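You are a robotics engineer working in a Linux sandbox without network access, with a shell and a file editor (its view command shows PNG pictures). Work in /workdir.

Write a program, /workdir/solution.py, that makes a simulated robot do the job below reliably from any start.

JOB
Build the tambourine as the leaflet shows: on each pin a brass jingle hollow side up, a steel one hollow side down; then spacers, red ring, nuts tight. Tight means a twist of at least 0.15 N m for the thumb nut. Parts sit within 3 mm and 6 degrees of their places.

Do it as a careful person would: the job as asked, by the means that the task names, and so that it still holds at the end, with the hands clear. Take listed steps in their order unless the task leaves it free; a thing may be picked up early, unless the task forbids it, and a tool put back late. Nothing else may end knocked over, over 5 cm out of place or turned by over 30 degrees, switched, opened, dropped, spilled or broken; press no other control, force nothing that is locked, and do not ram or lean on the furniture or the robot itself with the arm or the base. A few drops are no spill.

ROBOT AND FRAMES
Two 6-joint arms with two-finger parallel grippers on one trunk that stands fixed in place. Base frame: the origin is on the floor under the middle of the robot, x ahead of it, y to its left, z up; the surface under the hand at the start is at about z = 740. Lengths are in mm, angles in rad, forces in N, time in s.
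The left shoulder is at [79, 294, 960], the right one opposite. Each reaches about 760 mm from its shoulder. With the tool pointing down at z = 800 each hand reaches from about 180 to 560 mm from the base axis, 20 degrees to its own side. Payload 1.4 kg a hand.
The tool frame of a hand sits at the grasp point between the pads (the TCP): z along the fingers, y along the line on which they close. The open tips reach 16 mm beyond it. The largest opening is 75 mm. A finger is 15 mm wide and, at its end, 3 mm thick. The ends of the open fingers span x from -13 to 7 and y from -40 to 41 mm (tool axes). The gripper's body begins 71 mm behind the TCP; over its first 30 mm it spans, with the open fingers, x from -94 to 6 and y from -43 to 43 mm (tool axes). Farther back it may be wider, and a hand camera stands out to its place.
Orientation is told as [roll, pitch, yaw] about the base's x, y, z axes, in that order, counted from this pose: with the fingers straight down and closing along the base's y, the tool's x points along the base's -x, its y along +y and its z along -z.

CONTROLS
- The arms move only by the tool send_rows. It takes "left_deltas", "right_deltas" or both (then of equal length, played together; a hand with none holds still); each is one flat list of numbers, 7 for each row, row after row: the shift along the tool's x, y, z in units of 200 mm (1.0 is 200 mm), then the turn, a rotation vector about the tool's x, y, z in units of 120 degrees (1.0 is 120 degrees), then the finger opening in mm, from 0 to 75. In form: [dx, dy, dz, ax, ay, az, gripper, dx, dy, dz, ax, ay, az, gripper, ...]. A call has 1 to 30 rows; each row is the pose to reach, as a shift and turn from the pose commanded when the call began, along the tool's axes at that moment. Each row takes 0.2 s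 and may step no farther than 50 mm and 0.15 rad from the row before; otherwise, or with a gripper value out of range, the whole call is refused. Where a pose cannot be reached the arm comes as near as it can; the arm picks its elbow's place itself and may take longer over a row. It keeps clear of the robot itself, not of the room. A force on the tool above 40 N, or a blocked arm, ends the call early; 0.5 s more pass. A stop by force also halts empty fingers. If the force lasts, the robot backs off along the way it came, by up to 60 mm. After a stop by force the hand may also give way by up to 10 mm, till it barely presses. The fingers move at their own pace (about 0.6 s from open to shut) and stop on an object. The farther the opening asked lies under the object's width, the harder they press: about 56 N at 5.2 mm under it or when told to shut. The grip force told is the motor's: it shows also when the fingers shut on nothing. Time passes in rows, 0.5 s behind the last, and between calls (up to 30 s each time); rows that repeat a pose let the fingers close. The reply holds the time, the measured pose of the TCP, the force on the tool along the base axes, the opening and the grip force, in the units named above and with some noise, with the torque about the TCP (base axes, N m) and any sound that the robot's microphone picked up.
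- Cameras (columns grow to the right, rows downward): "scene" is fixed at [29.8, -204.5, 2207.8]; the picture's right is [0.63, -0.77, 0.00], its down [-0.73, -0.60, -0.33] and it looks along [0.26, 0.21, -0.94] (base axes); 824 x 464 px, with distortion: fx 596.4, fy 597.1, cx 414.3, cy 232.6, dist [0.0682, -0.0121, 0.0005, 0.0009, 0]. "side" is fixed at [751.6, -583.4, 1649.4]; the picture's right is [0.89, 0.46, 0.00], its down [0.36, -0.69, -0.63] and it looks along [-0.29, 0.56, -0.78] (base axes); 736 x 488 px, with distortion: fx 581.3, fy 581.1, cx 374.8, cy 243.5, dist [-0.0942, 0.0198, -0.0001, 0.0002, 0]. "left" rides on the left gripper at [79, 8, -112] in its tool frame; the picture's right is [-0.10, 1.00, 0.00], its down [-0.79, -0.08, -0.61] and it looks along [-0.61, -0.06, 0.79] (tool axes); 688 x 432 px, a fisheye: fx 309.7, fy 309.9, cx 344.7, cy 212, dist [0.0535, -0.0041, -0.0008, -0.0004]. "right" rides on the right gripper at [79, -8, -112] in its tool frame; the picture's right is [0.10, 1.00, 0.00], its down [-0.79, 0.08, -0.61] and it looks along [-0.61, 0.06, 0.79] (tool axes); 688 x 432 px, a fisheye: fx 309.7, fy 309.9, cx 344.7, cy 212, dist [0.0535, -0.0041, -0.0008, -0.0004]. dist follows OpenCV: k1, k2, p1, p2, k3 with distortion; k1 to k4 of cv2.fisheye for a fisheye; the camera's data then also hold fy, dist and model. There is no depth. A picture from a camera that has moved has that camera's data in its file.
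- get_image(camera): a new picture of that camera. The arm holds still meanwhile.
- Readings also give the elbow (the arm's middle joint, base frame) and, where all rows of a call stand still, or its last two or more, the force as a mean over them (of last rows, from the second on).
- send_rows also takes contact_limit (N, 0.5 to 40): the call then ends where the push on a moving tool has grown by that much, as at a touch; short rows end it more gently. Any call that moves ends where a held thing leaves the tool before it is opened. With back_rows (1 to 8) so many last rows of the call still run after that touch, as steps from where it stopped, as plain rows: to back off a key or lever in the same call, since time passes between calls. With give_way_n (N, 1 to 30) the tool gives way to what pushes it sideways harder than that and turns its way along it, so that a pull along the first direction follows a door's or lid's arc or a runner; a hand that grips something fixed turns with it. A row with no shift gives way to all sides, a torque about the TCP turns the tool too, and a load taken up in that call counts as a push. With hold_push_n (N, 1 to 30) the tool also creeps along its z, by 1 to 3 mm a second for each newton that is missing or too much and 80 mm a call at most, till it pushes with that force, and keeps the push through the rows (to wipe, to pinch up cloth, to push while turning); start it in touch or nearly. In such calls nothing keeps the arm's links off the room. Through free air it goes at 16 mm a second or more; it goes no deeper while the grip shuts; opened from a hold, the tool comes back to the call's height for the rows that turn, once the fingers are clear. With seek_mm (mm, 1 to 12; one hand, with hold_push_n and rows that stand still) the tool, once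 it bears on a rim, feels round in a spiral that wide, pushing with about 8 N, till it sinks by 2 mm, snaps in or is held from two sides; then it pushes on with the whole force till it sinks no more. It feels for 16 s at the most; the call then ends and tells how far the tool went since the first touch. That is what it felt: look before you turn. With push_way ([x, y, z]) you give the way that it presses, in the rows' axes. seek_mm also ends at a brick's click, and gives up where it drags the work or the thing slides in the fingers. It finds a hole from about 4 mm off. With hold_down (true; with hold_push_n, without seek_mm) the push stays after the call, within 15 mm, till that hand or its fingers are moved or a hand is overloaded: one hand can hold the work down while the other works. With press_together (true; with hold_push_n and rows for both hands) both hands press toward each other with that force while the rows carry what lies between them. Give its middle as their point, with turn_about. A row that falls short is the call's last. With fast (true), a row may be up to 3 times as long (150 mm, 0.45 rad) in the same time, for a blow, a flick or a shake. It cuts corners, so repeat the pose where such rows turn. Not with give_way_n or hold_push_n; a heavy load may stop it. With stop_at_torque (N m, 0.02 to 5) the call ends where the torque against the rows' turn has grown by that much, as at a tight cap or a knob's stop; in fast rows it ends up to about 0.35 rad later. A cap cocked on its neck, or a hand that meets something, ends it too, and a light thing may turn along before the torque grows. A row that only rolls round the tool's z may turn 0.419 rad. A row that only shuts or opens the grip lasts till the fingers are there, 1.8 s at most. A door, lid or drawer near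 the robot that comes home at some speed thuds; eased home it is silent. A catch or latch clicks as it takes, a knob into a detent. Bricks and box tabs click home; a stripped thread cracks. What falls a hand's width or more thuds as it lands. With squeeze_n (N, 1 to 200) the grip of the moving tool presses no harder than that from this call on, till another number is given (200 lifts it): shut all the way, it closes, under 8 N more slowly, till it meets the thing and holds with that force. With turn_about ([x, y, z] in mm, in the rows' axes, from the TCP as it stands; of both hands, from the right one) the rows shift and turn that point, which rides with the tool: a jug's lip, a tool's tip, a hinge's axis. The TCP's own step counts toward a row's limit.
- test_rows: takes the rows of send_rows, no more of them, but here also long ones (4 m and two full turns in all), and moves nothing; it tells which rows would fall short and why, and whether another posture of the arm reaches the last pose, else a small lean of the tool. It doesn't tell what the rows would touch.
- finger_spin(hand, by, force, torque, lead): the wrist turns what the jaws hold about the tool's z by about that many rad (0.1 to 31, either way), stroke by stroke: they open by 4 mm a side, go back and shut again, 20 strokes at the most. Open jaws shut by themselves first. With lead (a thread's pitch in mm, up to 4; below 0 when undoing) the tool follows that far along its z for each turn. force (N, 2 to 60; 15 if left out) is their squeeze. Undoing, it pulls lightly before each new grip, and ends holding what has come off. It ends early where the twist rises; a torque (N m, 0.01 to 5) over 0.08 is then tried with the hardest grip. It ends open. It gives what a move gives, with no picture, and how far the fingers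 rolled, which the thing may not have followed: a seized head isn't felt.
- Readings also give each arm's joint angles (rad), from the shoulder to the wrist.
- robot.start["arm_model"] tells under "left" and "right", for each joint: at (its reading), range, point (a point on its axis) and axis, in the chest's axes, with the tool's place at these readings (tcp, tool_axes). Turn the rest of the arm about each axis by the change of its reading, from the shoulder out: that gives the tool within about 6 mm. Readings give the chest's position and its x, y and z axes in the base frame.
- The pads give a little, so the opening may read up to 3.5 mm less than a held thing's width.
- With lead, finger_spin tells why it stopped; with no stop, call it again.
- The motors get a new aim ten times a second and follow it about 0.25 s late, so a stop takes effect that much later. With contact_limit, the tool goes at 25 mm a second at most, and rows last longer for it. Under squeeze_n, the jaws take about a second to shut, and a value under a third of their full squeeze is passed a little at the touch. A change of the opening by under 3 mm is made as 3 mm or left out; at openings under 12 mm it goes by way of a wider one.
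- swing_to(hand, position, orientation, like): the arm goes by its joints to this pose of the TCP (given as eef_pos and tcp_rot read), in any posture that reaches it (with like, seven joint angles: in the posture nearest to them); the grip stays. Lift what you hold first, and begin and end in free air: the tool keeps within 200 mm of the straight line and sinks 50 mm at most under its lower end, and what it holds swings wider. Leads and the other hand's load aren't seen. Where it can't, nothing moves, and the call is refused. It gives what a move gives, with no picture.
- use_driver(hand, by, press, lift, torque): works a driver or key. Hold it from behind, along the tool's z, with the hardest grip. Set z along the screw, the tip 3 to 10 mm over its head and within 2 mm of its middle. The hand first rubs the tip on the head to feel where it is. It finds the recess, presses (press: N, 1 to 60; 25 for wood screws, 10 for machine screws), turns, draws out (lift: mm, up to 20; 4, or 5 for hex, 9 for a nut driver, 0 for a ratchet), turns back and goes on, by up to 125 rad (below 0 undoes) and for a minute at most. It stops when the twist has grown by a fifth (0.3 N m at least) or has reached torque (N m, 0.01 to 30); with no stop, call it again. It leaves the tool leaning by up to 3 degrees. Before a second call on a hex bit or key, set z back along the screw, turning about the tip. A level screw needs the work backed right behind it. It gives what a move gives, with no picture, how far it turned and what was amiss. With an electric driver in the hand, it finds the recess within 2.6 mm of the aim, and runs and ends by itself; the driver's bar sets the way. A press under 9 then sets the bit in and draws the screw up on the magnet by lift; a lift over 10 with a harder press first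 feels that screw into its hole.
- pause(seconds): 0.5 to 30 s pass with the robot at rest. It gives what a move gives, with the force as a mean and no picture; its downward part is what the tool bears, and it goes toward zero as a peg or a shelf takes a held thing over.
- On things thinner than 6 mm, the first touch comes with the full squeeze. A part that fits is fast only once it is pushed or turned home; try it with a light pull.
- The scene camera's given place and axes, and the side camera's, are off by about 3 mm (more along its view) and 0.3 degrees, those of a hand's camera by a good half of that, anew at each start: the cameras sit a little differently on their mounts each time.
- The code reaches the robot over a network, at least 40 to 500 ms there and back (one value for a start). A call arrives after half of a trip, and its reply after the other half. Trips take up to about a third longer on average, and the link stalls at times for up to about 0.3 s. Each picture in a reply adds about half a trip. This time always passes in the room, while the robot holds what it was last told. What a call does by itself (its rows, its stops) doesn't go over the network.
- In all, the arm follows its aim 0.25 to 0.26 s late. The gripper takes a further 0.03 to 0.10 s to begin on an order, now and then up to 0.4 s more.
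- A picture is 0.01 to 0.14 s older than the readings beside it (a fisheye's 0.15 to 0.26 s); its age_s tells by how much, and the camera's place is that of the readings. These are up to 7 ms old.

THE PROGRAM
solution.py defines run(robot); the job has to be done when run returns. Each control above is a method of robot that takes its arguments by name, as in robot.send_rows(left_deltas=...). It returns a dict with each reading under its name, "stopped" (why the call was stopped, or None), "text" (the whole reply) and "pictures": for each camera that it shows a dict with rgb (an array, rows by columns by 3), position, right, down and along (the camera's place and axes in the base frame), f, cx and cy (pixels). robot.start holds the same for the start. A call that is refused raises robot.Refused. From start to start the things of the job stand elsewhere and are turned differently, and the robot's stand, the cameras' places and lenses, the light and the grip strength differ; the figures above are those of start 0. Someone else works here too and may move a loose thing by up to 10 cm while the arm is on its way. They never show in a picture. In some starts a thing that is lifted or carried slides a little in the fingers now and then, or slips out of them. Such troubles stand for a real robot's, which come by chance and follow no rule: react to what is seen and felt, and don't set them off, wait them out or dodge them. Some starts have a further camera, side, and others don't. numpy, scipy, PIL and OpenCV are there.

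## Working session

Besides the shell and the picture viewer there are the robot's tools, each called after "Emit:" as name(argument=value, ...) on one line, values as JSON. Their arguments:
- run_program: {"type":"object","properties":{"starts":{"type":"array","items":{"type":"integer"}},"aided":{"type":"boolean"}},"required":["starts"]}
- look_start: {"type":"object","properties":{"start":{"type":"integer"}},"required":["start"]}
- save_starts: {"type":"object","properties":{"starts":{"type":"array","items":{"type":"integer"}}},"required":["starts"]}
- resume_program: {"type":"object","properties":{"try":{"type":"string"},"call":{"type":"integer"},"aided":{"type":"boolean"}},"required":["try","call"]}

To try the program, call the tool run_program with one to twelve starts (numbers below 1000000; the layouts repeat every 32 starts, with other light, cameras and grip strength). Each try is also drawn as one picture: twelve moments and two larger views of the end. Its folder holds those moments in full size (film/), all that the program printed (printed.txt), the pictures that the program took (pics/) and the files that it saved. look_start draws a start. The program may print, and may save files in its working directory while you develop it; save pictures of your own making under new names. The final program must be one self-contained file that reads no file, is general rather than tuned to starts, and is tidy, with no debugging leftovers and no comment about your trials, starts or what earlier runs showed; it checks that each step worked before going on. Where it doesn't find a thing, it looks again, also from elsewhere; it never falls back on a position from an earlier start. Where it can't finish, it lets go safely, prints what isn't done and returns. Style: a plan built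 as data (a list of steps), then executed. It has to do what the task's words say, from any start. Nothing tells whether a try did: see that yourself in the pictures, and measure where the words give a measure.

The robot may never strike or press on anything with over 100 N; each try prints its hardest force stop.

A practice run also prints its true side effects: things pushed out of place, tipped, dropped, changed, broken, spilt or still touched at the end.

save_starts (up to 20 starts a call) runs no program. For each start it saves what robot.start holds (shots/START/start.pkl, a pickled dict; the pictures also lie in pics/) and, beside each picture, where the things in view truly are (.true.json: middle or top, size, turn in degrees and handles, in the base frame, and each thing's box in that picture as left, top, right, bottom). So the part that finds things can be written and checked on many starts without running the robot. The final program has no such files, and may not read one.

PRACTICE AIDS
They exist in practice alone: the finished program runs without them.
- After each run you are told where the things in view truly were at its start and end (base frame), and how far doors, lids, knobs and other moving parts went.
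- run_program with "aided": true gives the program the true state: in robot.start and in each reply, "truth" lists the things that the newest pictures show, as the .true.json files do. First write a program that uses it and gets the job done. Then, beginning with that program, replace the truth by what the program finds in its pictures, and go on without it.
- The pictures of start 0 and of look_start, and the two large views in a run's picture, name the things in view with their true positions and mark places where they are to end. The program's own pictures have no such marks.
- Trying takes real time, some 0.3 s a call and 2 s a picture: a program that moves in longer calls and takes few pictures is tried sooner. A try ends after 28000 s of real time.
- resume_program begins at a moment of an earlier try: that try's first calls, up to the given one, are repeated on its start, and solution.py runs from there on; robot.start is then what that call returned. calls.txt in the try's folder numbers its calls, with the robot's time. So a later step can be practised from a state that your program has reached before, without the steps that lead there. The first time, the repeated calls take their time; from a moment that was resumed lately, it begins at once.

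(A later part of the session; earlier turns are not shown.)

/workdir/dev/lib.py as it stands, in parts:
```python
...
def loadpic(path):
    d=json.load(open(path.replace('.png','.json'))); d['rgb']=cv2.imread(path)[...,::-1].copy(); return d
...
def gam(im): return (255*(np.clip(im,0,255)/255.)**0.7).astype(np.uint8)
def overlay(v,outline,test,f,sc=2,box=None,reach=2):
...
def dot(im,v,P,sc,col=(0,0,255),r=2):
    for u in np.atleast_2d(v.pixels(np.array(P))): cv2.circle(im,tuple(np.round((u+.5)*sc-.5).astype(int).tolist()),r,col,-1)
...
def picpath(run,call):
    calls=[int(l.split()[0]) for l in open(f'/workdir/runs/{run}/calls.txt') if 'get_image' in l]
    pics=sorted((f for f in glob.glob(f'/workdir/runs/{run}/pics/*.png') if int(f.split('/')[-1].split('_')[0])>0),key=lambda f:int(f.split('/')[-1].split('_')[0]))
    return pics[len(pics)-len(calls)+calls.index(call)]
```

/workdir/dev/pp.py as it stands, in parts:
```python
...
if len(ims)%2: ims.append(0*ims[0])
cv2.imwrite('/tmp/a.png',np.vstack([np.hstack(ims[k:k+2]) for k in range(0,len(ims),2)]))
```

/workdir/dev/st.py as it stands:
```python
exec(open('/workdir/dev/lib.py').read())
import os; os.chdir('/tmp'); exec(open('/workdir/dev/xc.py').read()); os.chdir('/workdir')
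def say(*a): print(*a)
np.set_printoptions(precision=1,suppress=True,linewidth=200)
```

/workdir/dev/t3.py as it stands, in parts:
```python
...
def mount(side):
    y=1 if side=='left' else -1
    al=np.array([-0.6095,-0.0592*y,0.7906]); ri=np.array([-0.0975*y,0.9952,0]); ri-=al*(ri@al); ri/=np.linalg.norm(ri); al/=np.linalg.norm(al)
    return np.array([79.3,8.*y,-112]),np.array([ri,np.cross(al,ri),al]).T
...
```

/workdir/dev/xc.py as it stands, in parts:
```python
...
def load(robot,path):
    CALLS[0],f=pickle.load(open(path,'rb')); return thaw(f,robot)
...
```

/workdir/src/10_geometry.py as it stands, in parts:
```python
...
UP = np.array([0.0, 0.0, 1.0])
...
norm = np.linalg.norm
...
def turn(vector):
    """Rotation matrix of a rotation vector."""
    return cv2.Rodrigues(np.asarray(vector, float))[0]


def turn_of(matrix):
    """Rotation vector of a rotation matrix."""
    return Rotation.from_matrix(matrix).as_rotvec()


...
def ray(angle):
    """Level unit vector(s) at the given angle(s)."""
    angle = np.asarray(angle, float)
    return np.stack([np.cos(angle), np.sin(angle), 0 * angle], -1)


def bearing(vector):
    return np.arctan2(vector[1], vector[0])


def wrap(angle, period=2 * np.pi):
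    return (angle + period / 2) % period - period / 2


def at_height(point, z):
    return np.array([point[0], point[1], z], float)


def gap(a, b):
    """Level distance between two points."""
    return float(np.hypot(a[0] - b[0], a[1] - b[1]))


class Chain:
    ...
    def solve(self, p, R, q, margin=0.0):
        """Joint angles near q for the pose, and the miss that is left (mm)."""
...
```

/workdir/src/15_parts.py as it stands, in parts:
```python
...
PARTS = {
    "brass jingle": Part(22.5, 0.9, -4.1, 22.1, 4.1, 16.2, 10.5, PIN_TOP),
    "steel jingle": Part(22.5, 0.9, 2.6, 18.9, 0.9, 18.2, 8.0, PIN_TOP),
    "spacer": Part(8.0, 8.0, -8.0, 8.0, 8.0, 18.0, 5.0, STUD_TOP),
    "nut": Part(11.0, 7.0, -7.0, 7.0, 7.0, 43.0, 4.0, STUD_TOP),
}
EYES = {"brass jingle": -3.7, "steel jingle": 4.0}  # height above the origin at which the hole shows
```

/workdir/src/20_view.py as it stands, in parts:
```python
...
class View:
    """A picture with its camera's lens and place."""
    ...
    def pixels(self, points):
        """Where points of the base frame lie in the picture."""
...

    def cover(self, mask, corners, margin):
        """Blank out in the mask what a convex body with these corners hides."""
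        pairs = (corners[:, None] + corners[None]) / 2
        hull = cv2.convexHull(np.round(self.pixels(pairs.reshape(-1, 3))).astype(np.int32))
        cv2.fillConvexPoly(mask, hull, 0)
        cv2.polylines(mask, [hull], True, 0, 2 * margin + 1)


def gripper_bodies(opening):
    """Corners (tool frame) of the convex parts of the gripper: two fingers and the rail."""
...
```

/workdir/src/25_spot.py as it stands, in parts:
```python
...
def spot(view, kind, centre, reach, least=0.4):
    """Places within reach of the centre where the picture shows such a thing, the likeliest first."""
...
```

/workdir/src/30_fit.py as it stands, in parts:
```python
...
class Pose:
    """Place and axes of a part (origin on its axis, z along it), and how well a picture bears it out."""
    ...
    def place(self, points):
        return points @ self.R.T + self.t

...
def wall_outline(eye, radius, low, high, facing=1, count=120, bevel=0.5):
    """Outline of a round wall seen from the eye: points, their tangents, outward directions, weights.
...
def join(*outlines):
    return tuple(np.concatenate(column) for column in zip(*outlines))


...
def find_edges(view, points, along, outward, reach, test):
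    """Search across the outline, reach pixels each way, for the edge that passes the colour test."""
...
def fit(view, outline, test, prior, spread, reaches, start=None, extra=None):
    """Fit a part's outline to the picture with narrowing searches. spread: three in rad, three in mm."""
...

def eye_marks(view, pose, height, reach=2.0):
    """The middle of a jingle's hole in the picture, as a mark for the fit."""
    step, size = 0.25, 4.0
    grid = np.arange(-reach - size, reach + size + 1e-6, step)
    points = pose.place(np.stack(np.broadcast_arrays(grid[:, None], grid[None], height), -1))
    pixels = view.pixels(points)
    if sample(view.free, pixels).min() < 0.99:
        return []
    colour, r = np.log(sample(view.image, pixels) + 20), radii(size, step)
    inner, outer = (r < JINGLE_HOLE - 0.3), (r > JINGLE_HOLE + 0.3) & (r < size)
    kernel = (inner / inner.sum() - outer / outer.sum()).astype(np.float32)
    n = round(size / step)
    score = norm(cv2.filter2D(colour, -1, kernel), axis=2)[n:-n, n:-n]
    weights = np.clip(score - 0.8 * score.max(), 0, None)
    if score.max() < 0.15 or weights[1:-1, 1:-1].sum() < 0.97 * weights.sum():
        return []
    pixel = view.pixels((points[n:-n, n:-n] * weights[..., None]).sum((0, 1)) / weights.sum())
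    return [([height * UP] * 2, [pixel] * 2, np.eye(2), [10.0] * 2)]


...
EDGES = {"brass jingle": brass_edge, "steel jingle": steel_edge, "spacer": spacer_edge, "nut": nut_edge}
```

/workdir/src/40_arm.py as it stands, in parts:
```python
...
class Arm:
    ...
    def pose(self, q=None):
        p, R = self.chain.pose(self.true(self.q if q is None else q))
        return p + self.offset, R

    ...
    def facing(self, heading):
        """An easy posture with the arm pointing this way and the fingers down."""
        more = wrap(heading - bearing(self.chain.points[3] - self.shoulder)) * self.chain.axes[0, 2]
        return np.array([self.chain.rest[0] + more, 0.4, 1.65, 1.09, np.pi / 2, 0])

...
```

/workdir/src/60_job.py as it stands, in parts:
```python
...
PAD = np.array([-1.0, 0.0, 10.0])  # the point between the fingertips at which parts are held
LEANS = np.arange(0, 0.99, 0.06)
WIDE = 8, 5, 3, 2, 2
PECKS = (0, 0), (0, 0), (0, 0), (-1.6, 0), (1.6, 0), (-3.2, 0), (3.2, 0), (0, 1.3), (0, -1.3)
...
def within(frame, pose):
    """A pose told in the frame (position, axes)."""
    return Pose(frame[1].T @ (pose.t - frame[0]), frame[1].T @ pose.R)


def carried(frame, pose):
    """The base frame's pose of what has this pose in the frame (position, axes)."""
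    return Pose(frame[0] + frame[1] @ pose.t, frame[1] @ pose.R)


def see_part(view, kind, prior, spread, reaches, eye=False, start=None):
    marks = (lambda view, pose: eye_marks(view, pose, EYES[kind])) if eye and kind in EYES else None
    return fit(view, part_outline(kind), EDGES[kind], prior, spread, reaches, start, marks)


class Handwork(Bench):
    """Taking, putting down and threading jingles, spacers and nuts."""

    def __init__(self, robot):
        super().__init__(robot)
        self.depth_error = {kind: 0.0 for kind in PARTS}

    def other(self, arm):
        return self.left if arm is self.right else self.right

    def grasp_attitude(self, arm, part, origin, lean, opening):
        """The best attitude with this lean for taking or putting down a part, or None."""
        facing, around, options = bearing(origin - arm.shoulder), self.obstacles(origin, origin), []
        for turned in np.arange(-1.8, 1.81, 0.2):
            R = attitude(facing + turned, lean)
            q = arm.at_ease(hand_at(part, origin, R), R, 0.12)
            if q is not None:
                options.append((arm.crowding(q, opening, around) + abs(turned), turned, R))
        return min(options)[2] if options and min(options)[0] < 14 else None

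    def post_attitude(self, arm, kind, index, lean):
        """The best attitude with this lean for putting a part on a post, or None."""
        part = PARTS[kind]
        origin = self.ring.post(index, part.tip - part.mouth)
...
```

```bash
cd /workdir && for r in 019_start4 019_start28; do echo $r; grep -E "STEP|TROUBLE|dip|contact|fetch|studied|ADRIFT|around|held|closed" runs/$r/log.txt | cut -c1-150 | awk '/steel/{f=1} f||/studied|TROUBLE/' | tail -48; done
```

```text
019_start4
25 TROUBLE the left hand cannot reach [451.  39. 825.]
61 studied left pin ring [527.1  25.7 740. ] -2.7224844882823223 [  -0.6   -7.3   -9.4 -140.4   -3.4   62.4] [-29.9   6.9   2.3]
198 studied left pin ring [333.2  27.8 740. ] 13.70914577284528 [  -1.3   -9.6  -11.8 -134.6   -2.9   64.3] [-30.3   6.2  -0.8]
252 studied right pin ring [332.7  27.8 740. ] 13.896497708691676 [ -3.9  -3.  -10.8  -6.4  -4.6 -18.8] [ 2.1  0.3 -1.2]
538 STEP slip_on ('steel jingle', 1) 0 call 238
546   fetch right steel jingle [ 494. -334.] lean 0.0 1.0 97 [ 1.4  0.6 -1.1] [ 2.5  0.4 -3.2]
551   around 0.97 86 [-0.4 -1.1 -0.9] [-0.3  1.2 -2.8]
556   around 1.0 90 [0.4 0.2 0.2] [0.3 0.1 3.3]
561   around 0.96 86 [-0.1 -0.1 -0.2] [ 0.6 -0.3  0.6]
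564   closed 45.2 [-0.3  0.3 10.6]
572     held 0.64 29 [-0.4  0.1 10.8] [ 2.  -0.2]
577    dip 8 [ 0.5 -0.4 -5.6] [ 0.4 -0.7  1. ]
577    contact [ 0.1 -0.4 -4.6] 0.5 [-0.2  0.5  0.2]
583 STEP slip_on ('steel jingle', 2) 0 call 258
590   fetch right steel jingle [ 496. -256.] lean 0.0 1.0 94 [ 1.6 -0.  -1.1] [ 2.5  0.4 -3.2]
595   around 0.98 88 [ 0.2 -1.9 -1.1] [-0.   0.2  2.1]
600   around 0.9 81 [0.  0.  0.2] [-1.4 -0.5 -0.8]
603   closed 44.9 [-2.4  0.4  9.2]
611     held 0.66 29 [-2.7 -0.1  9.8] [ 2.3 -2.5]
618    dip 8 [ -0.7  -1.8 -11.2] [-3.1 -3.6  1.3]
618    contact [  0.4  -1.8 -12.1] 0.52 [-0.  0. -0.]
624 STEP slip_on ('steel jingle', 8) 0 call 277
631   fetch right steel jingle [ 498. -179.] lean 0.0 1.0 93 [ 1.4  0.3 -1.2] [ 1.8 -0.2 -3.3]
635   around 1.0 90 [ 0.5 -0.8 -1.3] [-0.9  2.3 -0.5]
640   around 1.0 89 [ 0.1 -0.8 -0.1] [-1.6 -0.5 -0.6]
643   closed 43.4 [-2.8  0.1  9.4]
652     held 0.67 26 [-2.3  0.2  9.1] [ 0.5 -4.6]
657    dip 8 [-0.5  2.2 -7.7] [-1.7 -0.2  1.1]
657    contact [-0.9  1.3 -7.4] 0.67 [ 0.1  0.1 -0. ]
663 STEP slip_on ('steel jingle', 7) 0 call 296
669   fetch right steel jingle [ 573. -339.] lean 0.0 0.98 91 [ 0.4  1.3 -1.7] [ 2.4 -1.7 -3.8]
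673   around 0.97 87 [ 0.1 -0.2 -1.3] [-1.1  0.4  1.1]
676   closed 43.3 [-0.6 -1.1 11.1]
687     held 0.86 37 [-0.6  0.1 11.2] [5.  0.8]
696    dip 8 [-1.5 -1.4 -7. ] [-0.9 -1.   1.3]
696    contact [-0.5 -0.9 -6.2] 0.86 [0.1 0.  0. ]
702 STEP slip_on ('steel jingle', 4) 0 call 315
711   fetch right steel jingle [ 564. -260.] lean 0.6 0.86 66 [ 8.2  0.7 -1.8] [-1.1 -1.  -3.9]
716   around 0.46 35 [ 3.4 -0.5 -0.9] [-3.5  1.1  1.6]
720   around 0.42 32 [ 0.2 -0.1 -1. ] [ 0.  -0.2 -0.3]
724   closed 44.9 [ 0.1  0.1 11.6]
736     held 0.56 22 [-4.2  0.7  8.4] [-22.3   3.5]
736 TROUBLE the right hand cannot reach [254.  34. 773.]
736 STEP slip_on ('steel jingle', 4) 1 call 326
742     held 0.74 28 [ 0.9 -1.  12.4] [ 18.  -11.3]
747     held 0.32 12 [ 0.7 -0.9 12.2] [-0.9 -3.8]
747 TROUBLE the steel jingle does not show between the fingers
019_start28
38 studied left pin ring [451.5 116.5 740. ] -0.9000804690952258 [ -0.5 -13.7   1.  -14.6  -1.3  16.8] [ 0.7  0.3 -0.3]
110 studied left pin ring [341.7  14.6 740. ] 6.958763223810138 [ -0.8  -4.1   0.9 -25.9   0.7  18.2] [-1.1  0.3  1.1]
157 studied right pin ring [341.5  14.8 740. ] 6.737215348609068 [ -0.9  -4.8  -2.5 -36.1  34.6  -6.5] [-7.4  1.9  1. ]
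375 STEP slip_on ('steel jingle', 1) 0 call 178
383   fetch right steel jingle [ 589. -148.] lean 0.42 0.85 68 [ 3.3  1.2 -2.3] [-4.  -4.6 -4.4]
387   around 0.88 69 [ 1.  -0.8 -1.3] [-0.3  1.3  3.1]
392   around 0.9 70 [ 0.6 -0.1 -0.5] [ 0.3 -0.2  2.7]
396   around 0.9 69 [-0.   0.1  0. ] [-0.1 -1.6  0.7]
399   closed 45.4 [-0.5  1.5 12.4]
409     held 1.0 37 [-0.6 -0.2 12.2] [-1.2 -2.8]
413    dip 8 [-0.7  0.6 -2.8] [-0.5 -0.6  1.5]
414    dip 12 [-0.6  0.5 -7.1] [0.3 0.5 1.4]
414    contact [-0.6  0.9 -6.7] 0.92 [-0.1 -0.1  0.1]
420 STEP slip_on ('steel jingle', 2) 0 call 200
430   fetch right steel jingle [564. -75.] lean 0.36 0.91 74 [ 3.3  1.3 -2.5] [-2.6 -4.4 -4.6]
433   around 0.83 65 [ 0.8  0.1 -1. ] [-0.2 -0.6  1.4]
436   closed 45.0 [-0.4  0.4 12.7]
444     held 0.56 20 [-0.5 -0.4 12.7] [2.1 0.1]
454    dip 8 [-0.8 -1.1 -9.3] [-1.  -1.8  0.6]
454    contact [-0.8 -0.6 -8.6] 0.58 [0.1 0.1 0.1]
460 STEP slip_on ('steel jingle', 8) 0 call 220
467   fetch right steel jingle [ 613. -219.] lean 0.42 0.85 67 [ 3.6  0.9 -2. ] [-5.3 -2.5 -4.1]
471   around 0.94 73 [ 2.2 -3.6 -2.4] [-3.4  2.6  2.6]
476   around 0.94 73 [-0.5  0.5 -0.1] [-0.1 -0.2  1.1]
478   closed 44.3 [-0.1  0.2 12.6]
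488     held 0.61 23 [-2.7  1.8 10.4] [ 16.3 -15.2]
493     held 0.64 23 [-1.3 -0.9 12.5] [-18.    8.8]
497     held 0.57 21 [-1.2 -0.3 12.6] [-1.6 -2.7]
502    dip 8 [-1.8  0.8 -5.8] [-1.8 -1.6  1.7]
502    contact [ 0.1  1.7 -6.1] 0.81 [0.2 0.1 0.1]
507 STEP slip_on ('steel jingle', 4) 0 call 243
516   fetch right steel jingle [ 656. -126.] lean 0.66 0.59 45 [ 2.   0.6 -0.7] [-11.2  -9.   -2.8]
520   around 0.66 50 [ 0.9 -1.1 -2.5] [-0.9  0.8  4. ]
524   around 0.74 56 [ 2.2 -0.2 -0.8] [-1.1 -1.1  0.4]
528   closed 0.0 [-0.3  0.7 13.1]
532 TROUBLE the fingers missed the steel jingle
532 STEP slip_on ('steel jingle', 4) 1 call 252
537   fetch right steel jingle [640. -54.] lean 0.66 0.72 55 [ 3.3  0.5 -0.8] [ -9.2 -13.1  -2.9]
541   around 0.72 55 [ 0.6  1.6 -1.4] [-3.3 -2.7 -1.6]
545   around 0.75 57 [ 1.5  1.  -1.5] [-2.7 -1.6  0.6]
550   around 0.81 61 [ 1.6  3.2 -1. ] [-1.8 -3.6  1.7]
555   around 0.89 68 [ 3.1  0.8 -0.6] [-1.  -0.5  5.2]
558   closed 0.0 [ 3.   0.1 16.7]
562 TROUBLE the fingers missed the steel jingle
```

```bash
cd /workdir && cat > dev/pz.py <<'E'
exec(open('/workdir/dev/lib.py').read())
# pz.py run:time ... : zoomed crops round the fingertips
ims=[]
for a in sys.argv[1:]:
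    run,t=a.split(':'); C=[(int(l.split()[0]),float(l.split()[1])) for l in open(f'/workdir/runs/{run}/calls.txt') if 'get_image' in l]
    c=min(C,key=lambda c:abs(c[1]-float(t))); f=picpath(run,c[0]); im=gam(cv2.imread(f))[130:290,245:455]
    im=cv2.resize(im,None,fx=2.5,fy=2.5,interpolation=cv2.INTER_CUBIC); cv2.putText(im,a,(4,14),0,.5,(0,255,255)); ims.append(im)
while len(ims)%3: ims.append(0*ims[0])
cv2.imwrite('/tmp/a.png',np.vstack([np.hstack(ims[k:k+3]) for k in range(0,len(ims),3)]))
E
python dev/pz.py 019_start28:516 019_start28:524 019_start28:488 019_start4:711 019_start4:720 019_start4:736 019_start4:551 019_start4:572 019_start28:409
```

```text
(no output)
```

View /tmp/a.png

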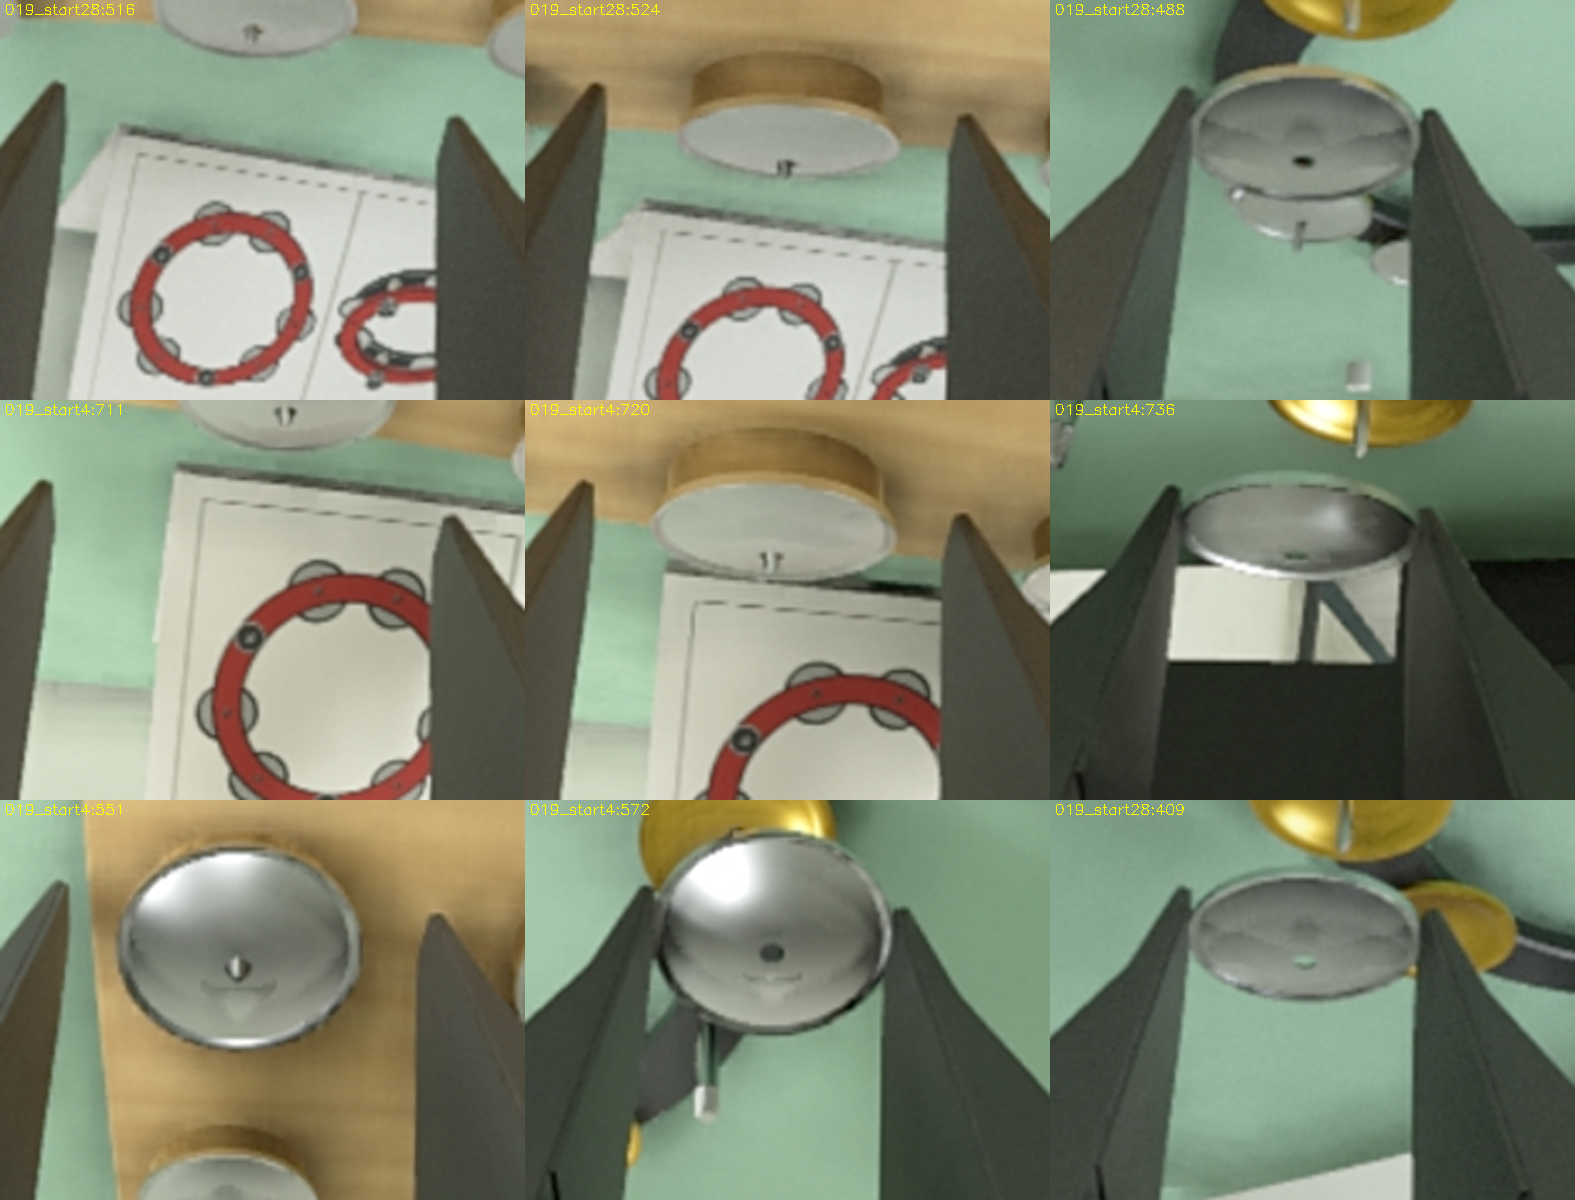

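```bash
cd /workdir && cat > dev/pz2.py <<'E'
exec(open('/workdir/dev/lib.py').read())
ims=[]
for a in sys.argv[1:]:
    run,t=a.split(':'); C=[(int(l.split()[0]),float(l.split()[1])) for l in open(f'/workdir/runs/{run}/calls.txt') if 'get_image' in l]
    c=min(C,key=lambda c:abs(c[1]-float(t))); f=picpath(run,c[0]); im=gam(cv2.imread(f))[140:230,280:410]
    im=cv2.resize(im,None,fx=6,fy=6,interpolation=cv2.INTER_CUBIC); cv2.putText(im,a,(4,14),0,.5,(0,255,255)); ims.append(im)
cv2.imwrite('/tmp/a.png',np.vstack([np.hstack(ims[k:k+2]) for k in range(0,len(ims),2)]))
E
python dev/pz2.py 019_start28:555 019_start28:476 019_start4:561 019_start4:687
```

```text
(no output)
```

View /tmp/a.png

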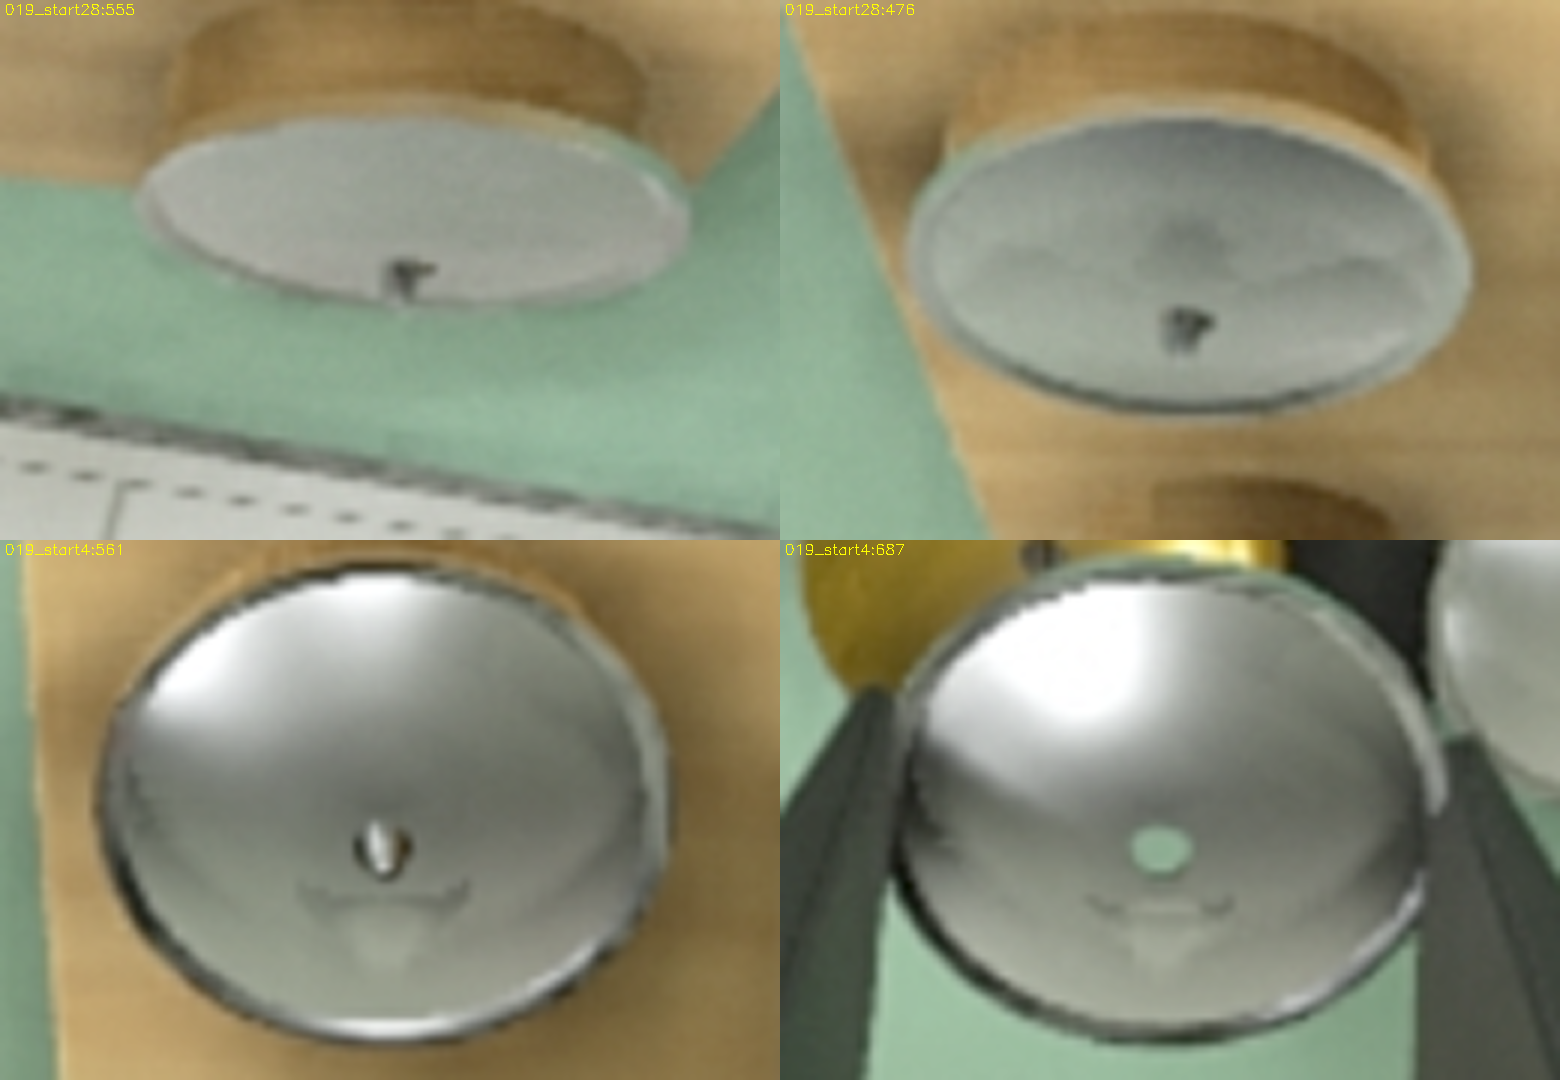

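```bash
cd /workdir && cat > dev/ds.py <<'E'
exec(open('/workdir/dev/st.py').read())
import re,functools
@functools.lru_cache(None)
def state(run): return load(None,f'runs/{run}/state_home.pkl')
def true_view(run,t,op):
    C=[(int(l.split()[0]),float(l.split()[1])) for l in open(f'/workdir/runs/{run}/calls.txt') if 'get_image' in l]
    c=min(C,key=lambda c:abs(c[1]-t)); f=picpath(run,c[0]); J=state(run); a=J.left if 'left' in f else J.right
    v=View(loadpic(f)); R=v.R@a.told_mount[1].T; p=v.p-R@a.told_mount[0]
    q,_=a.chain.solve(p,R,a.facing(bearing(p-a.shoulder))); v.tool=p,R=a.pose(q); v.p,v.R=p+R@a.mount[0],R@a.mount[1]
    for b in gripper_bodies(op): v.cover(v.free,b@R.T+p,5)
    return v
def items(run,what):
    kind=None
    for l in open(f'runs/{run}/log.txt'):
        w=l.split()
        if w[1]=='fetch': kind=' '.join(w[3:5]) if 'jingle' in l else w[3]
        if w[1] in what: yield float(w[0])+.3,w[1],kind,l
def show(v,kind,s,sc=4,box=(65,45)):
    im=overlay(v,part_outline(kind),EDGES[kind],s,sc); 
    if kind in EYES: dot(im,v,s.place(EYES[kind]*UP),sc)
    c=np.clip(v.pixels(s.t),box,(688-box[0],432-box[1])).astype(int)
    return im[(c[1]-box[1])*sc:(c[1]+box[1])*sc,(c[0]-box[0])*sc:(c[0]+box[0])*sc].copy()
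def mont(ims,n=3):
    while len(ims)%n: ims.append(0*ims[0])
    cv2.imwrite('/tmp/a.png',np.vstack([np.hstack(ims[k:k+n]) for k in range(0,len(ims),n)]))
E
cat > dev/d1.py <<'E'
exec(open('/workdir/dev/ds.py').read())
old=part_outline
def bead(eye,count=120):
    out=ray(np.arange(count)*2*np.pi/count); along=np.cross(UP,out); pts=21.5*out
    sight=eye-pts; sight/=norm(sight,axis=1)[:,None]
    n=np.cross(along,sight); n/=norm(n,axis=1)[:,None]; n*=np.sign((n*out).sum(1))[:,None]
    near=(out*sight).sum(1)
    return pts+n*(A-B*near)[:,None],along,n,np.ones(count)
def part_outline(kind): return bead if kind=='steel jingle' else old(kind)
A,B=float(sys.argv[1]),float(sys.argv[2]); ims=[]; res=[]
for run in('019_start4','019_start28'):
    for t,w,kind,l in items(run,('fetch','around')):
        if 'jingle' not in kind: continue
        v=true_view(run,t,75 if w=='fetch' else 69); p,R=v.tool; c=p+R@PAD
        pl=spot(v,kind,c,60,.2)
        if not pl: print('none',t); continue
        c=min(pl,key=lambda x:gap(x[0],c))[0]
        s=see_part(v,kind,Pose(at_height(c,740+PARTS[kind].stored)),[.01,.01,.01,10,10,6],(10,6,3,2,2))
        sight=s.t-v.p; ang=np.degrees(np.arccos(-sight[2]/norm(sight)))
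        if kind[0]=='s':
            pts,al,ou,ww=bead(v.p-s.t); px,n,f,se=find_edges(v,s.place(pts),al,ou,2,steel_edge); m=((px-v.pixels(s.place(pts)))*n).sum(1)
            ph=np.abs(wrap(np.arange(120)*np.pi/60-bearing(-sight))); res+=[(ang,a,b) for a,b in zip(ph[f],m[f])]
            if ang>60 and len(ims)<6: ims.append(show(v,kind,s))
        if w=='around' or ang>60: print(run[4:],int(t),w[0],kind[0],round(ang),round(s.share,2),'dz %.1f'%(s.t[2]-740-PARTS[kind].stored),(R.T@(s.t-p)) if ang>60 else '',end=' | ')
    print()
res=np.array(res)
for lo,hi in((0,45),(45,62),(62,90)):
    r=res[(res[:,0]>lo)&(res[:,0]<hi)]; print(lo,np.array([np.median(r[np.abs(r[:,1]-a)<.2,2]) for a in np.arange(0.17,3.1,.35)]).round(2).tolist())
mont(ims)
E
python dev/d1.py 0.8 0.45
```

```text
start4 263 a b 34 0.96 dz 0.1  | start4 315 a b 33 1.0 dz -0.5  | start4 348 a b 33 1.0 dz -0.4  | start4 385 a b 33 0.96 dz -1.1  | start4 390 a b 33 0.99 dz -1.5  | start4 438 a b 68 0.92 dz -0.4 [-4.7 -0.7  9.5] | start4 443 a b 67 0.95 dz -0.8 [-1.  -0.4 10.2] | start4 512 a b 33 1.0 dz -1.3  | start4 516 a b 33 1.0 dz -1.5  | start4 551 a s 34 1.0 dz -0.4  | start4 556 a s 33 1.0 dz -0.3  | start4 561 a s 33 1.0 dz -0.8  | start4 595 a s 33 1.0 dz -0.5  | start4 600 a s 34 1.0 dz -0.6  | start4 635 a s 33 1.0 dz -0.9  | start4 640 a s 34 1.0 dz -1.0  | start4 673 a s 33 1.0 dz -1.4  | start4 716 a s 67 0.68 dz -1.4 [-0.1 -1.3 12.8] | start4 720 a s 67 0.64 dz -1.9 [1.6 0.  8.9] | 
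start28 165 a b 33 1.0 dz -2.7  | start28 170 a b 33 1.0 dz -2.9  | start28 210 a b 33 1.0 dz -2.9  | start28 245 a b 33 1.0 dz -3.1  | start28 275 a b 32 1.0 dz -3.3  | start28 280 a b 34 0.97 dz -3.3  | start28 312 a b 33 1.0 dz -3.1  | start28 317 a b 33 1.0 dz -2.9  | start28 345 a b 31 1.0 dz -3.4  | start28 350 a b 33 1.0 dz -3.5  | start28 387 a s 56 1.0 dz -3.7  | start28 392 a s 56 1.0 dz -3.9  | start28 396 a s 57 1.0 dz -3.5  | start28 433 a s 53 0.92 dz -3.6  | start28 471 a s 56 0.93 dz -4.0  | start28 476 a s 57 0.91 dz -4.0  | start28 516 f s 60 0.98 dz -4.6 [11.4 -1.3 46. ] | start28 520 a s 69 0.49 dz -4.3 [ 1.1 -1.  17.1] | start28 524 a s 70 0.48 dz -4.0 [ 0.3  1.  12. ] | start28 537 f s 62 0.89 dz -4.4 [ 2.1 -1.5 53.3] | start28 541 a s 71 1.0 dz -4.7 [-9.7  3.3 20.1] | start28 545 a s 70 1.0 dz -5.6 [-6.4  1.9 19.7] | start28 550 a s 70 1.0 dz -5.5 [-3.6  3.3 17.7] | start28 555 a s 69 0.99 dz -5.6 [ 2.1  0.3 16.9] | 
0 [-0.03, -0.09, -0.16, 0.17, 0.14, 0.04, -0.01, -0.02, -0.09]
45 [-0.06, -0.09, -0.11, 0.15, 0.25, 0.11, 0.0, -0.13, -0.17]
62 [0.01, -0.08, -0.2, 0.0, 0.21, 0.04, -0.04, -0.22, -0.16]
```

View /tmp/a.png

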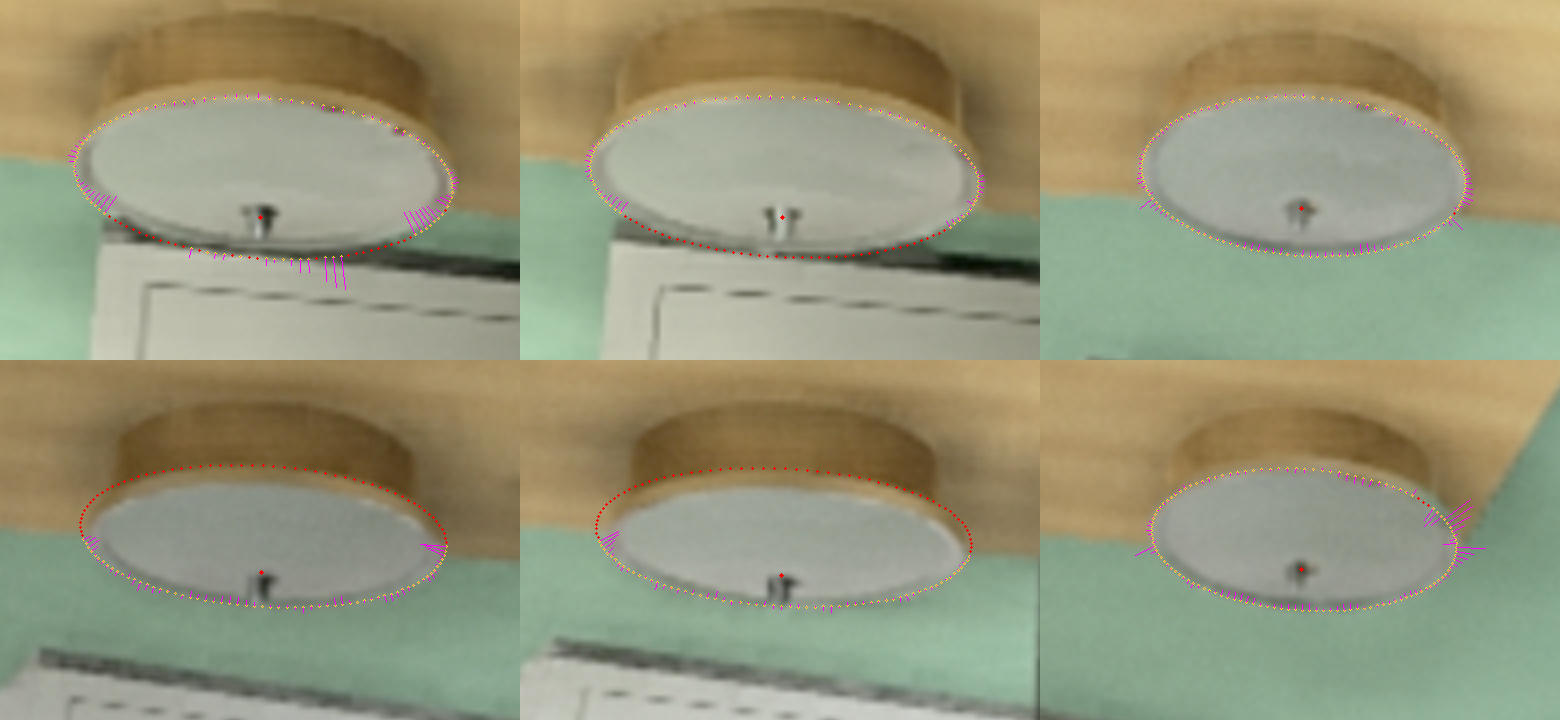

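```bash
cd /workdir && python - <<'E'
s=open('src/30_fit.py').read()
a=s.index("def part_outline(kind):"); b=s.index("def eye_marks(")
s=s[:a]+'''def bead_outline(eye):
    """Where a steel jingle's rounded rim stops showing as steel: on the near side it mirrors the ground."""
    out = ray(np.arange(120) * np.pi / 60)
    points, along = (PARTS["steel jingle"].radius - 1) * out, np.cross(UP, out)
    sight = (eye - points) / norm(eye - points, axis=1)[:, None]
    outward = np.cross(along, sight)
    outward /= norm(outward, axis=1)[:, None]
    return points + outward * (0.8 - 0.45 * (out * sight).sum(1))[:, None], along, outward, np.ones(len(out))


def part_outline(kind):
    """Outline of a small round part: the edges of its wall, and the wall's flanks where it is tall."""
    part = PARTS[kind]

    def outline(eye):
        edges = (*wall_outline(eye, part.radius, -part.half, part.half, 1, int(40 + 3.5 * part.radius), 0)[:3],)
        edges += (np.ones(len(edges[0])),)
        if part.half < 3 or norm(eye[:2]) < 3 * part.radius:
            return edges
        out = np.repeat(ray(bearing(eye) + np.arccos(part.radius / norm(eye[:2])) * np.array([1, -1])), 6, axis=0)
        heights = np.tile(np.linspace(-0.7, 0.7, 6), 2)[:, None] * part.half
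        return join(edges, (part.radius * out + heights * UP, 0 * out + UP, out, np.ones(12)))

    return bead_outline if kind == "steel jingle" else outline


'''+s[b:]
open('src/30_fit.py','w').write(s)
E
cat > dev/d2.py <<'E'
exec(open('/workdir/dev/ds.py').read())
kind='steel jingle'; v=true_view('019_start28',524.3,69); p,R=v.tool; c=p+R@PAD
c=min(spot(v,kind,c,60,.2),key=lambda x:gap(x[0],c))[0]; ims=[]
for re in((10,),(10,6),(10,6,3),(10,10,6,6,3,2)):
    s=see_part(v,kind,Pose(at_height(c,758.9)),[.01,.01,.01,10,10,6],re); print(s.t,s.share); ims.append(show(v,kind,s))
s=Pose(at_height(c,758.9)); im=overlay(v,part_outline(kind),steel_edge,s,4,reach=10); ims.append(im[130*4:220*4,280*4:410*4].copy())
print(np.median(v.matness[180:190,340:350]),np.median(v.image[180:190,340:350],(0,1)),np.median(v.image[155:160,340:350],(0,1)))
mont(ims)
E
python dev/d2.py
```

```text
[ 649.5 -130.5  758. ] 0.35
[ 653.4 -129.   756.8] 0.38333333333333336
[ 658.7 -127.   755.2] 0.44166666666666665
[ 667.5 -123.4  753.1] 0.9833333333333333
0.22117776 [129.5 137.  123. ] [101.5  76.   37. ]
```

View /tmp/a.png

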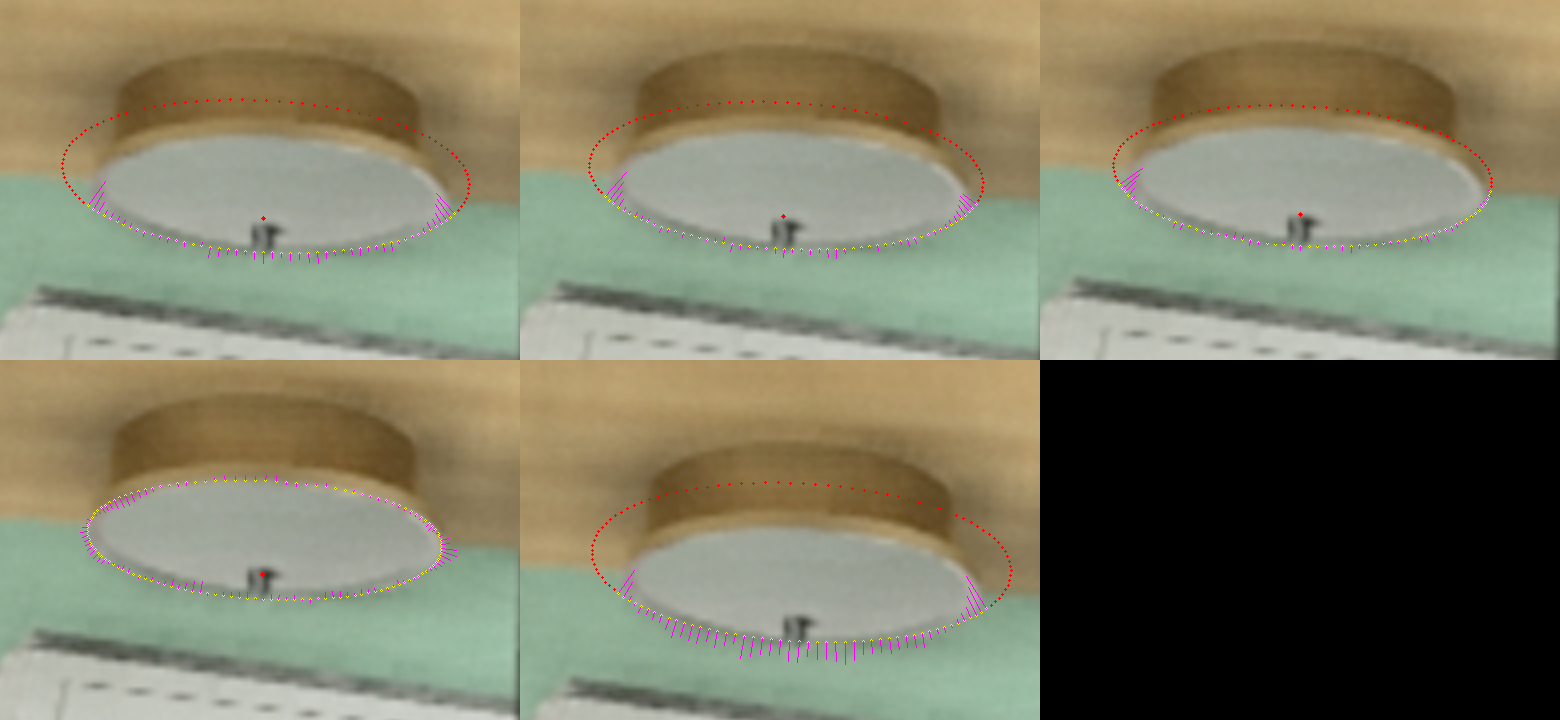

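```bash
cd /workdir && python - <<'E'
s=open('src/60_job.py').read()
s=s.replace('''def see_part(view, kind, prior, spread, reaches, eye=False, start=None):
    marks = (lambda view, pose: eye_marks(view, pose, EYES[kind])) if eye and kind in EYES else None
    return fit(view, part_outline(kind), EDGES[kind], prior, spread, reaches, start, marks)
''','''def see_part(view, kind, prior, spread, reaches, eye=False, start=None):
    marks = (lambda view, pose: eye_marks(view, pose, EYES[kind])) if eye and kind in EYES else None
    return fit(view, part_outline(kind), EDGES[kind], prior, spread, reaches, start, marks)


def see_lying(view, kind, origin, slack):
    """The pose of a part that lies flat near this origin, its distance from the camera unsure by the slack."""
    sight, best = (origin - view.p) / norm(origin - view.p), Pose(origin)
    for deeper in (0, 1.5, -1.5):
        start = Pose(origin + deeper * slack * sight)
        trial = see_part(view, kind, start, [0.01, 0.01, 0.01, slack, slack, slack], WIDE)
        best = trial if trial.share > best.share + 0.05 else best
        if best.share > 0.85:
            break
    return best


def see_in_hand(view, kind, held):
    """The pose in the tool's frame of a part that was held so; it may have slid or turned between the fingers."""
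    view = View.told_in(view, view.tool)
    best = see_part(view, kind, held, [0.02, 0.05, 0.02, 1.5, 0.5, 1.5], WIDE, True)
    if best.share < 0.75 or norm(best.t - held.t) > 2.5:
        for (x, z), tilt in itertools.product(((0, 0), (0, 4), (0, -4), (5, 0), (-5, 0)), (0, -0.3, 0.3)):
            start = Pose(held.t + [x, 0, z], turn([0, tilt, 0]) @ held.R)
            trial = see_part(view, kind, start, [0.03, 0.12, 0.03, 3, 0.5, 3], WIDE, True)
            best = trial if trial.share > best.share + 0.12 else best
    return best
''')
s=s.replace("WIDE = 8, 5, 3, 2, 2","WIDE = 9, 7, 5, 3, 2, 2")
s=s.replace("View.told_in(view, view.tool)","view.told_in(view.tool)")
open('src/60_job.py','w').write(s)
s=open('src/20_view.py').read()
s=s.replace('''    def cover(self,''','''    def told_in(self, frame):
        """The same picture with its camera's place told in another frame (position, axes)."""
        view = copy.copy(self)
        view.p, view.R = frame[1].T @ (self.p - frame[0]), frame[1].T @ self.R
        return view

    def cover(self,''')
open('src/20_view.py','w').write(s)
s=open('src/10_geometry.py').read()
s="import copy\n"+s
open('src/10_geometry.py','w').write(s)
E
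cat > dev/d3.py <<'E'
exec(open('/workdir/dev/ds.py').read())
ims=[]
for run in('019_start4','019_start28'):
    for t,w,kind,l in items(run,('around','held','closed')):
        if kind!='steel jingle' or w=='closed': continue
        v=true_view(run,t,45 if w=='held' else 69); p,R=v.tool
        if w=='around':
            s=see_lying(v,kind,p+R@PAD,8); h=within(v.tool,s); h.t[1]=0; h0=h; print('\n',run[4:],int(t),round(s.share,2),h.t,end='')
        else:
            h=see_in_hand(v,kind,h0); s=carried(v.tool,h); print('   held',int(t),round(h.share,2),h.t,(turn_of(h.R@h0.R.T)*57.3).round(),end='')
            if h.share<.85: ims.append(show(v,kind,s))
mont(ims[:9])
E
python dev/d3.py
```

```text
 start4 551 1.0 [-0.5  0.   5.7]
 start4 556 1.0 [ 0.4  0.  11.5]
 start4 561 1.0 [0.5 0.  9. ]   held 572 0.73 [ 1.5 -0.2  8.5] [-0. -1. -0.]
 start4 595 1.0 [-0.   0.  10.4]
 start4 600 1.0 [-1.7  0.   7.8]   held 611 0.73 [-1.5 -0.2  8.1] [-0. -2. -0.]
 start4 635 1.0 [-0.2  0.   7.8]
 start4 640 1.0 [-1.7  0.   7.7]   held 652 0.65 [-0.9 -0.   7.4] [ 0. -2.  0.]
 start4 673 1.0 [0.3 0.  9.5]   held 687 0.81 [ 1.  -0.1  8.9] [-0. -1. -0.]
 start4 716 0.68 [-0.1  0.  12.9]
 start4 720 0.64 [1.6 0.  9. ]   held 736 0.7 [ 1.4 -0.1  9.9] [ 0.  1. -0.]   held 742 0.82 [ 1.7 -0.   9.5] [-0.  1.  0.]   held 747 0.6 [1.6 0.  9.6] [ 0.  1. -0.]
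 start28 387 1.0 [ 0.9  0.  13.4]
 start28 392 1.0 [ 1.1  0.  13. ]
 start28 396 1.0 [-0.4  0.  11.4]   held 409 1.0 [-0.7 -0.4 11.5] [-0.  0.  0.]
 start28 433 0.92 [-0.9  0.  12.6]   held 444 0.75 [-0.9 -0.3 12.3] [ 0.  1. -0.]
 start28 471 0.93 [-2.3  0.  14.4]
 start28 476 0.91 [-0.4  0.  11.9]   held 488 0.62 [-1.4 -0.3 12.7] [ 0.  0. -0.]   held 493 0.62 [-1.2 -0.5 12.1] [ 1. -0. -0.]   held 497 0.75 [-1.4 -0.3 12.5] [ 0.  0. -0.]
 start28 520 1.0 [-3.5  0.  22.7]
 start28 524 0.98 [-5.2  0.  18.6]
 start28 541 1.0 [-9.7  0.  20.2]
 start28 545 1.0 [-6.5  0.  19.8]
 start28 550 1.0 [-3.6  0.  17.8]
 start28 555 0.99 [ 2.1  0.  16.9]
```

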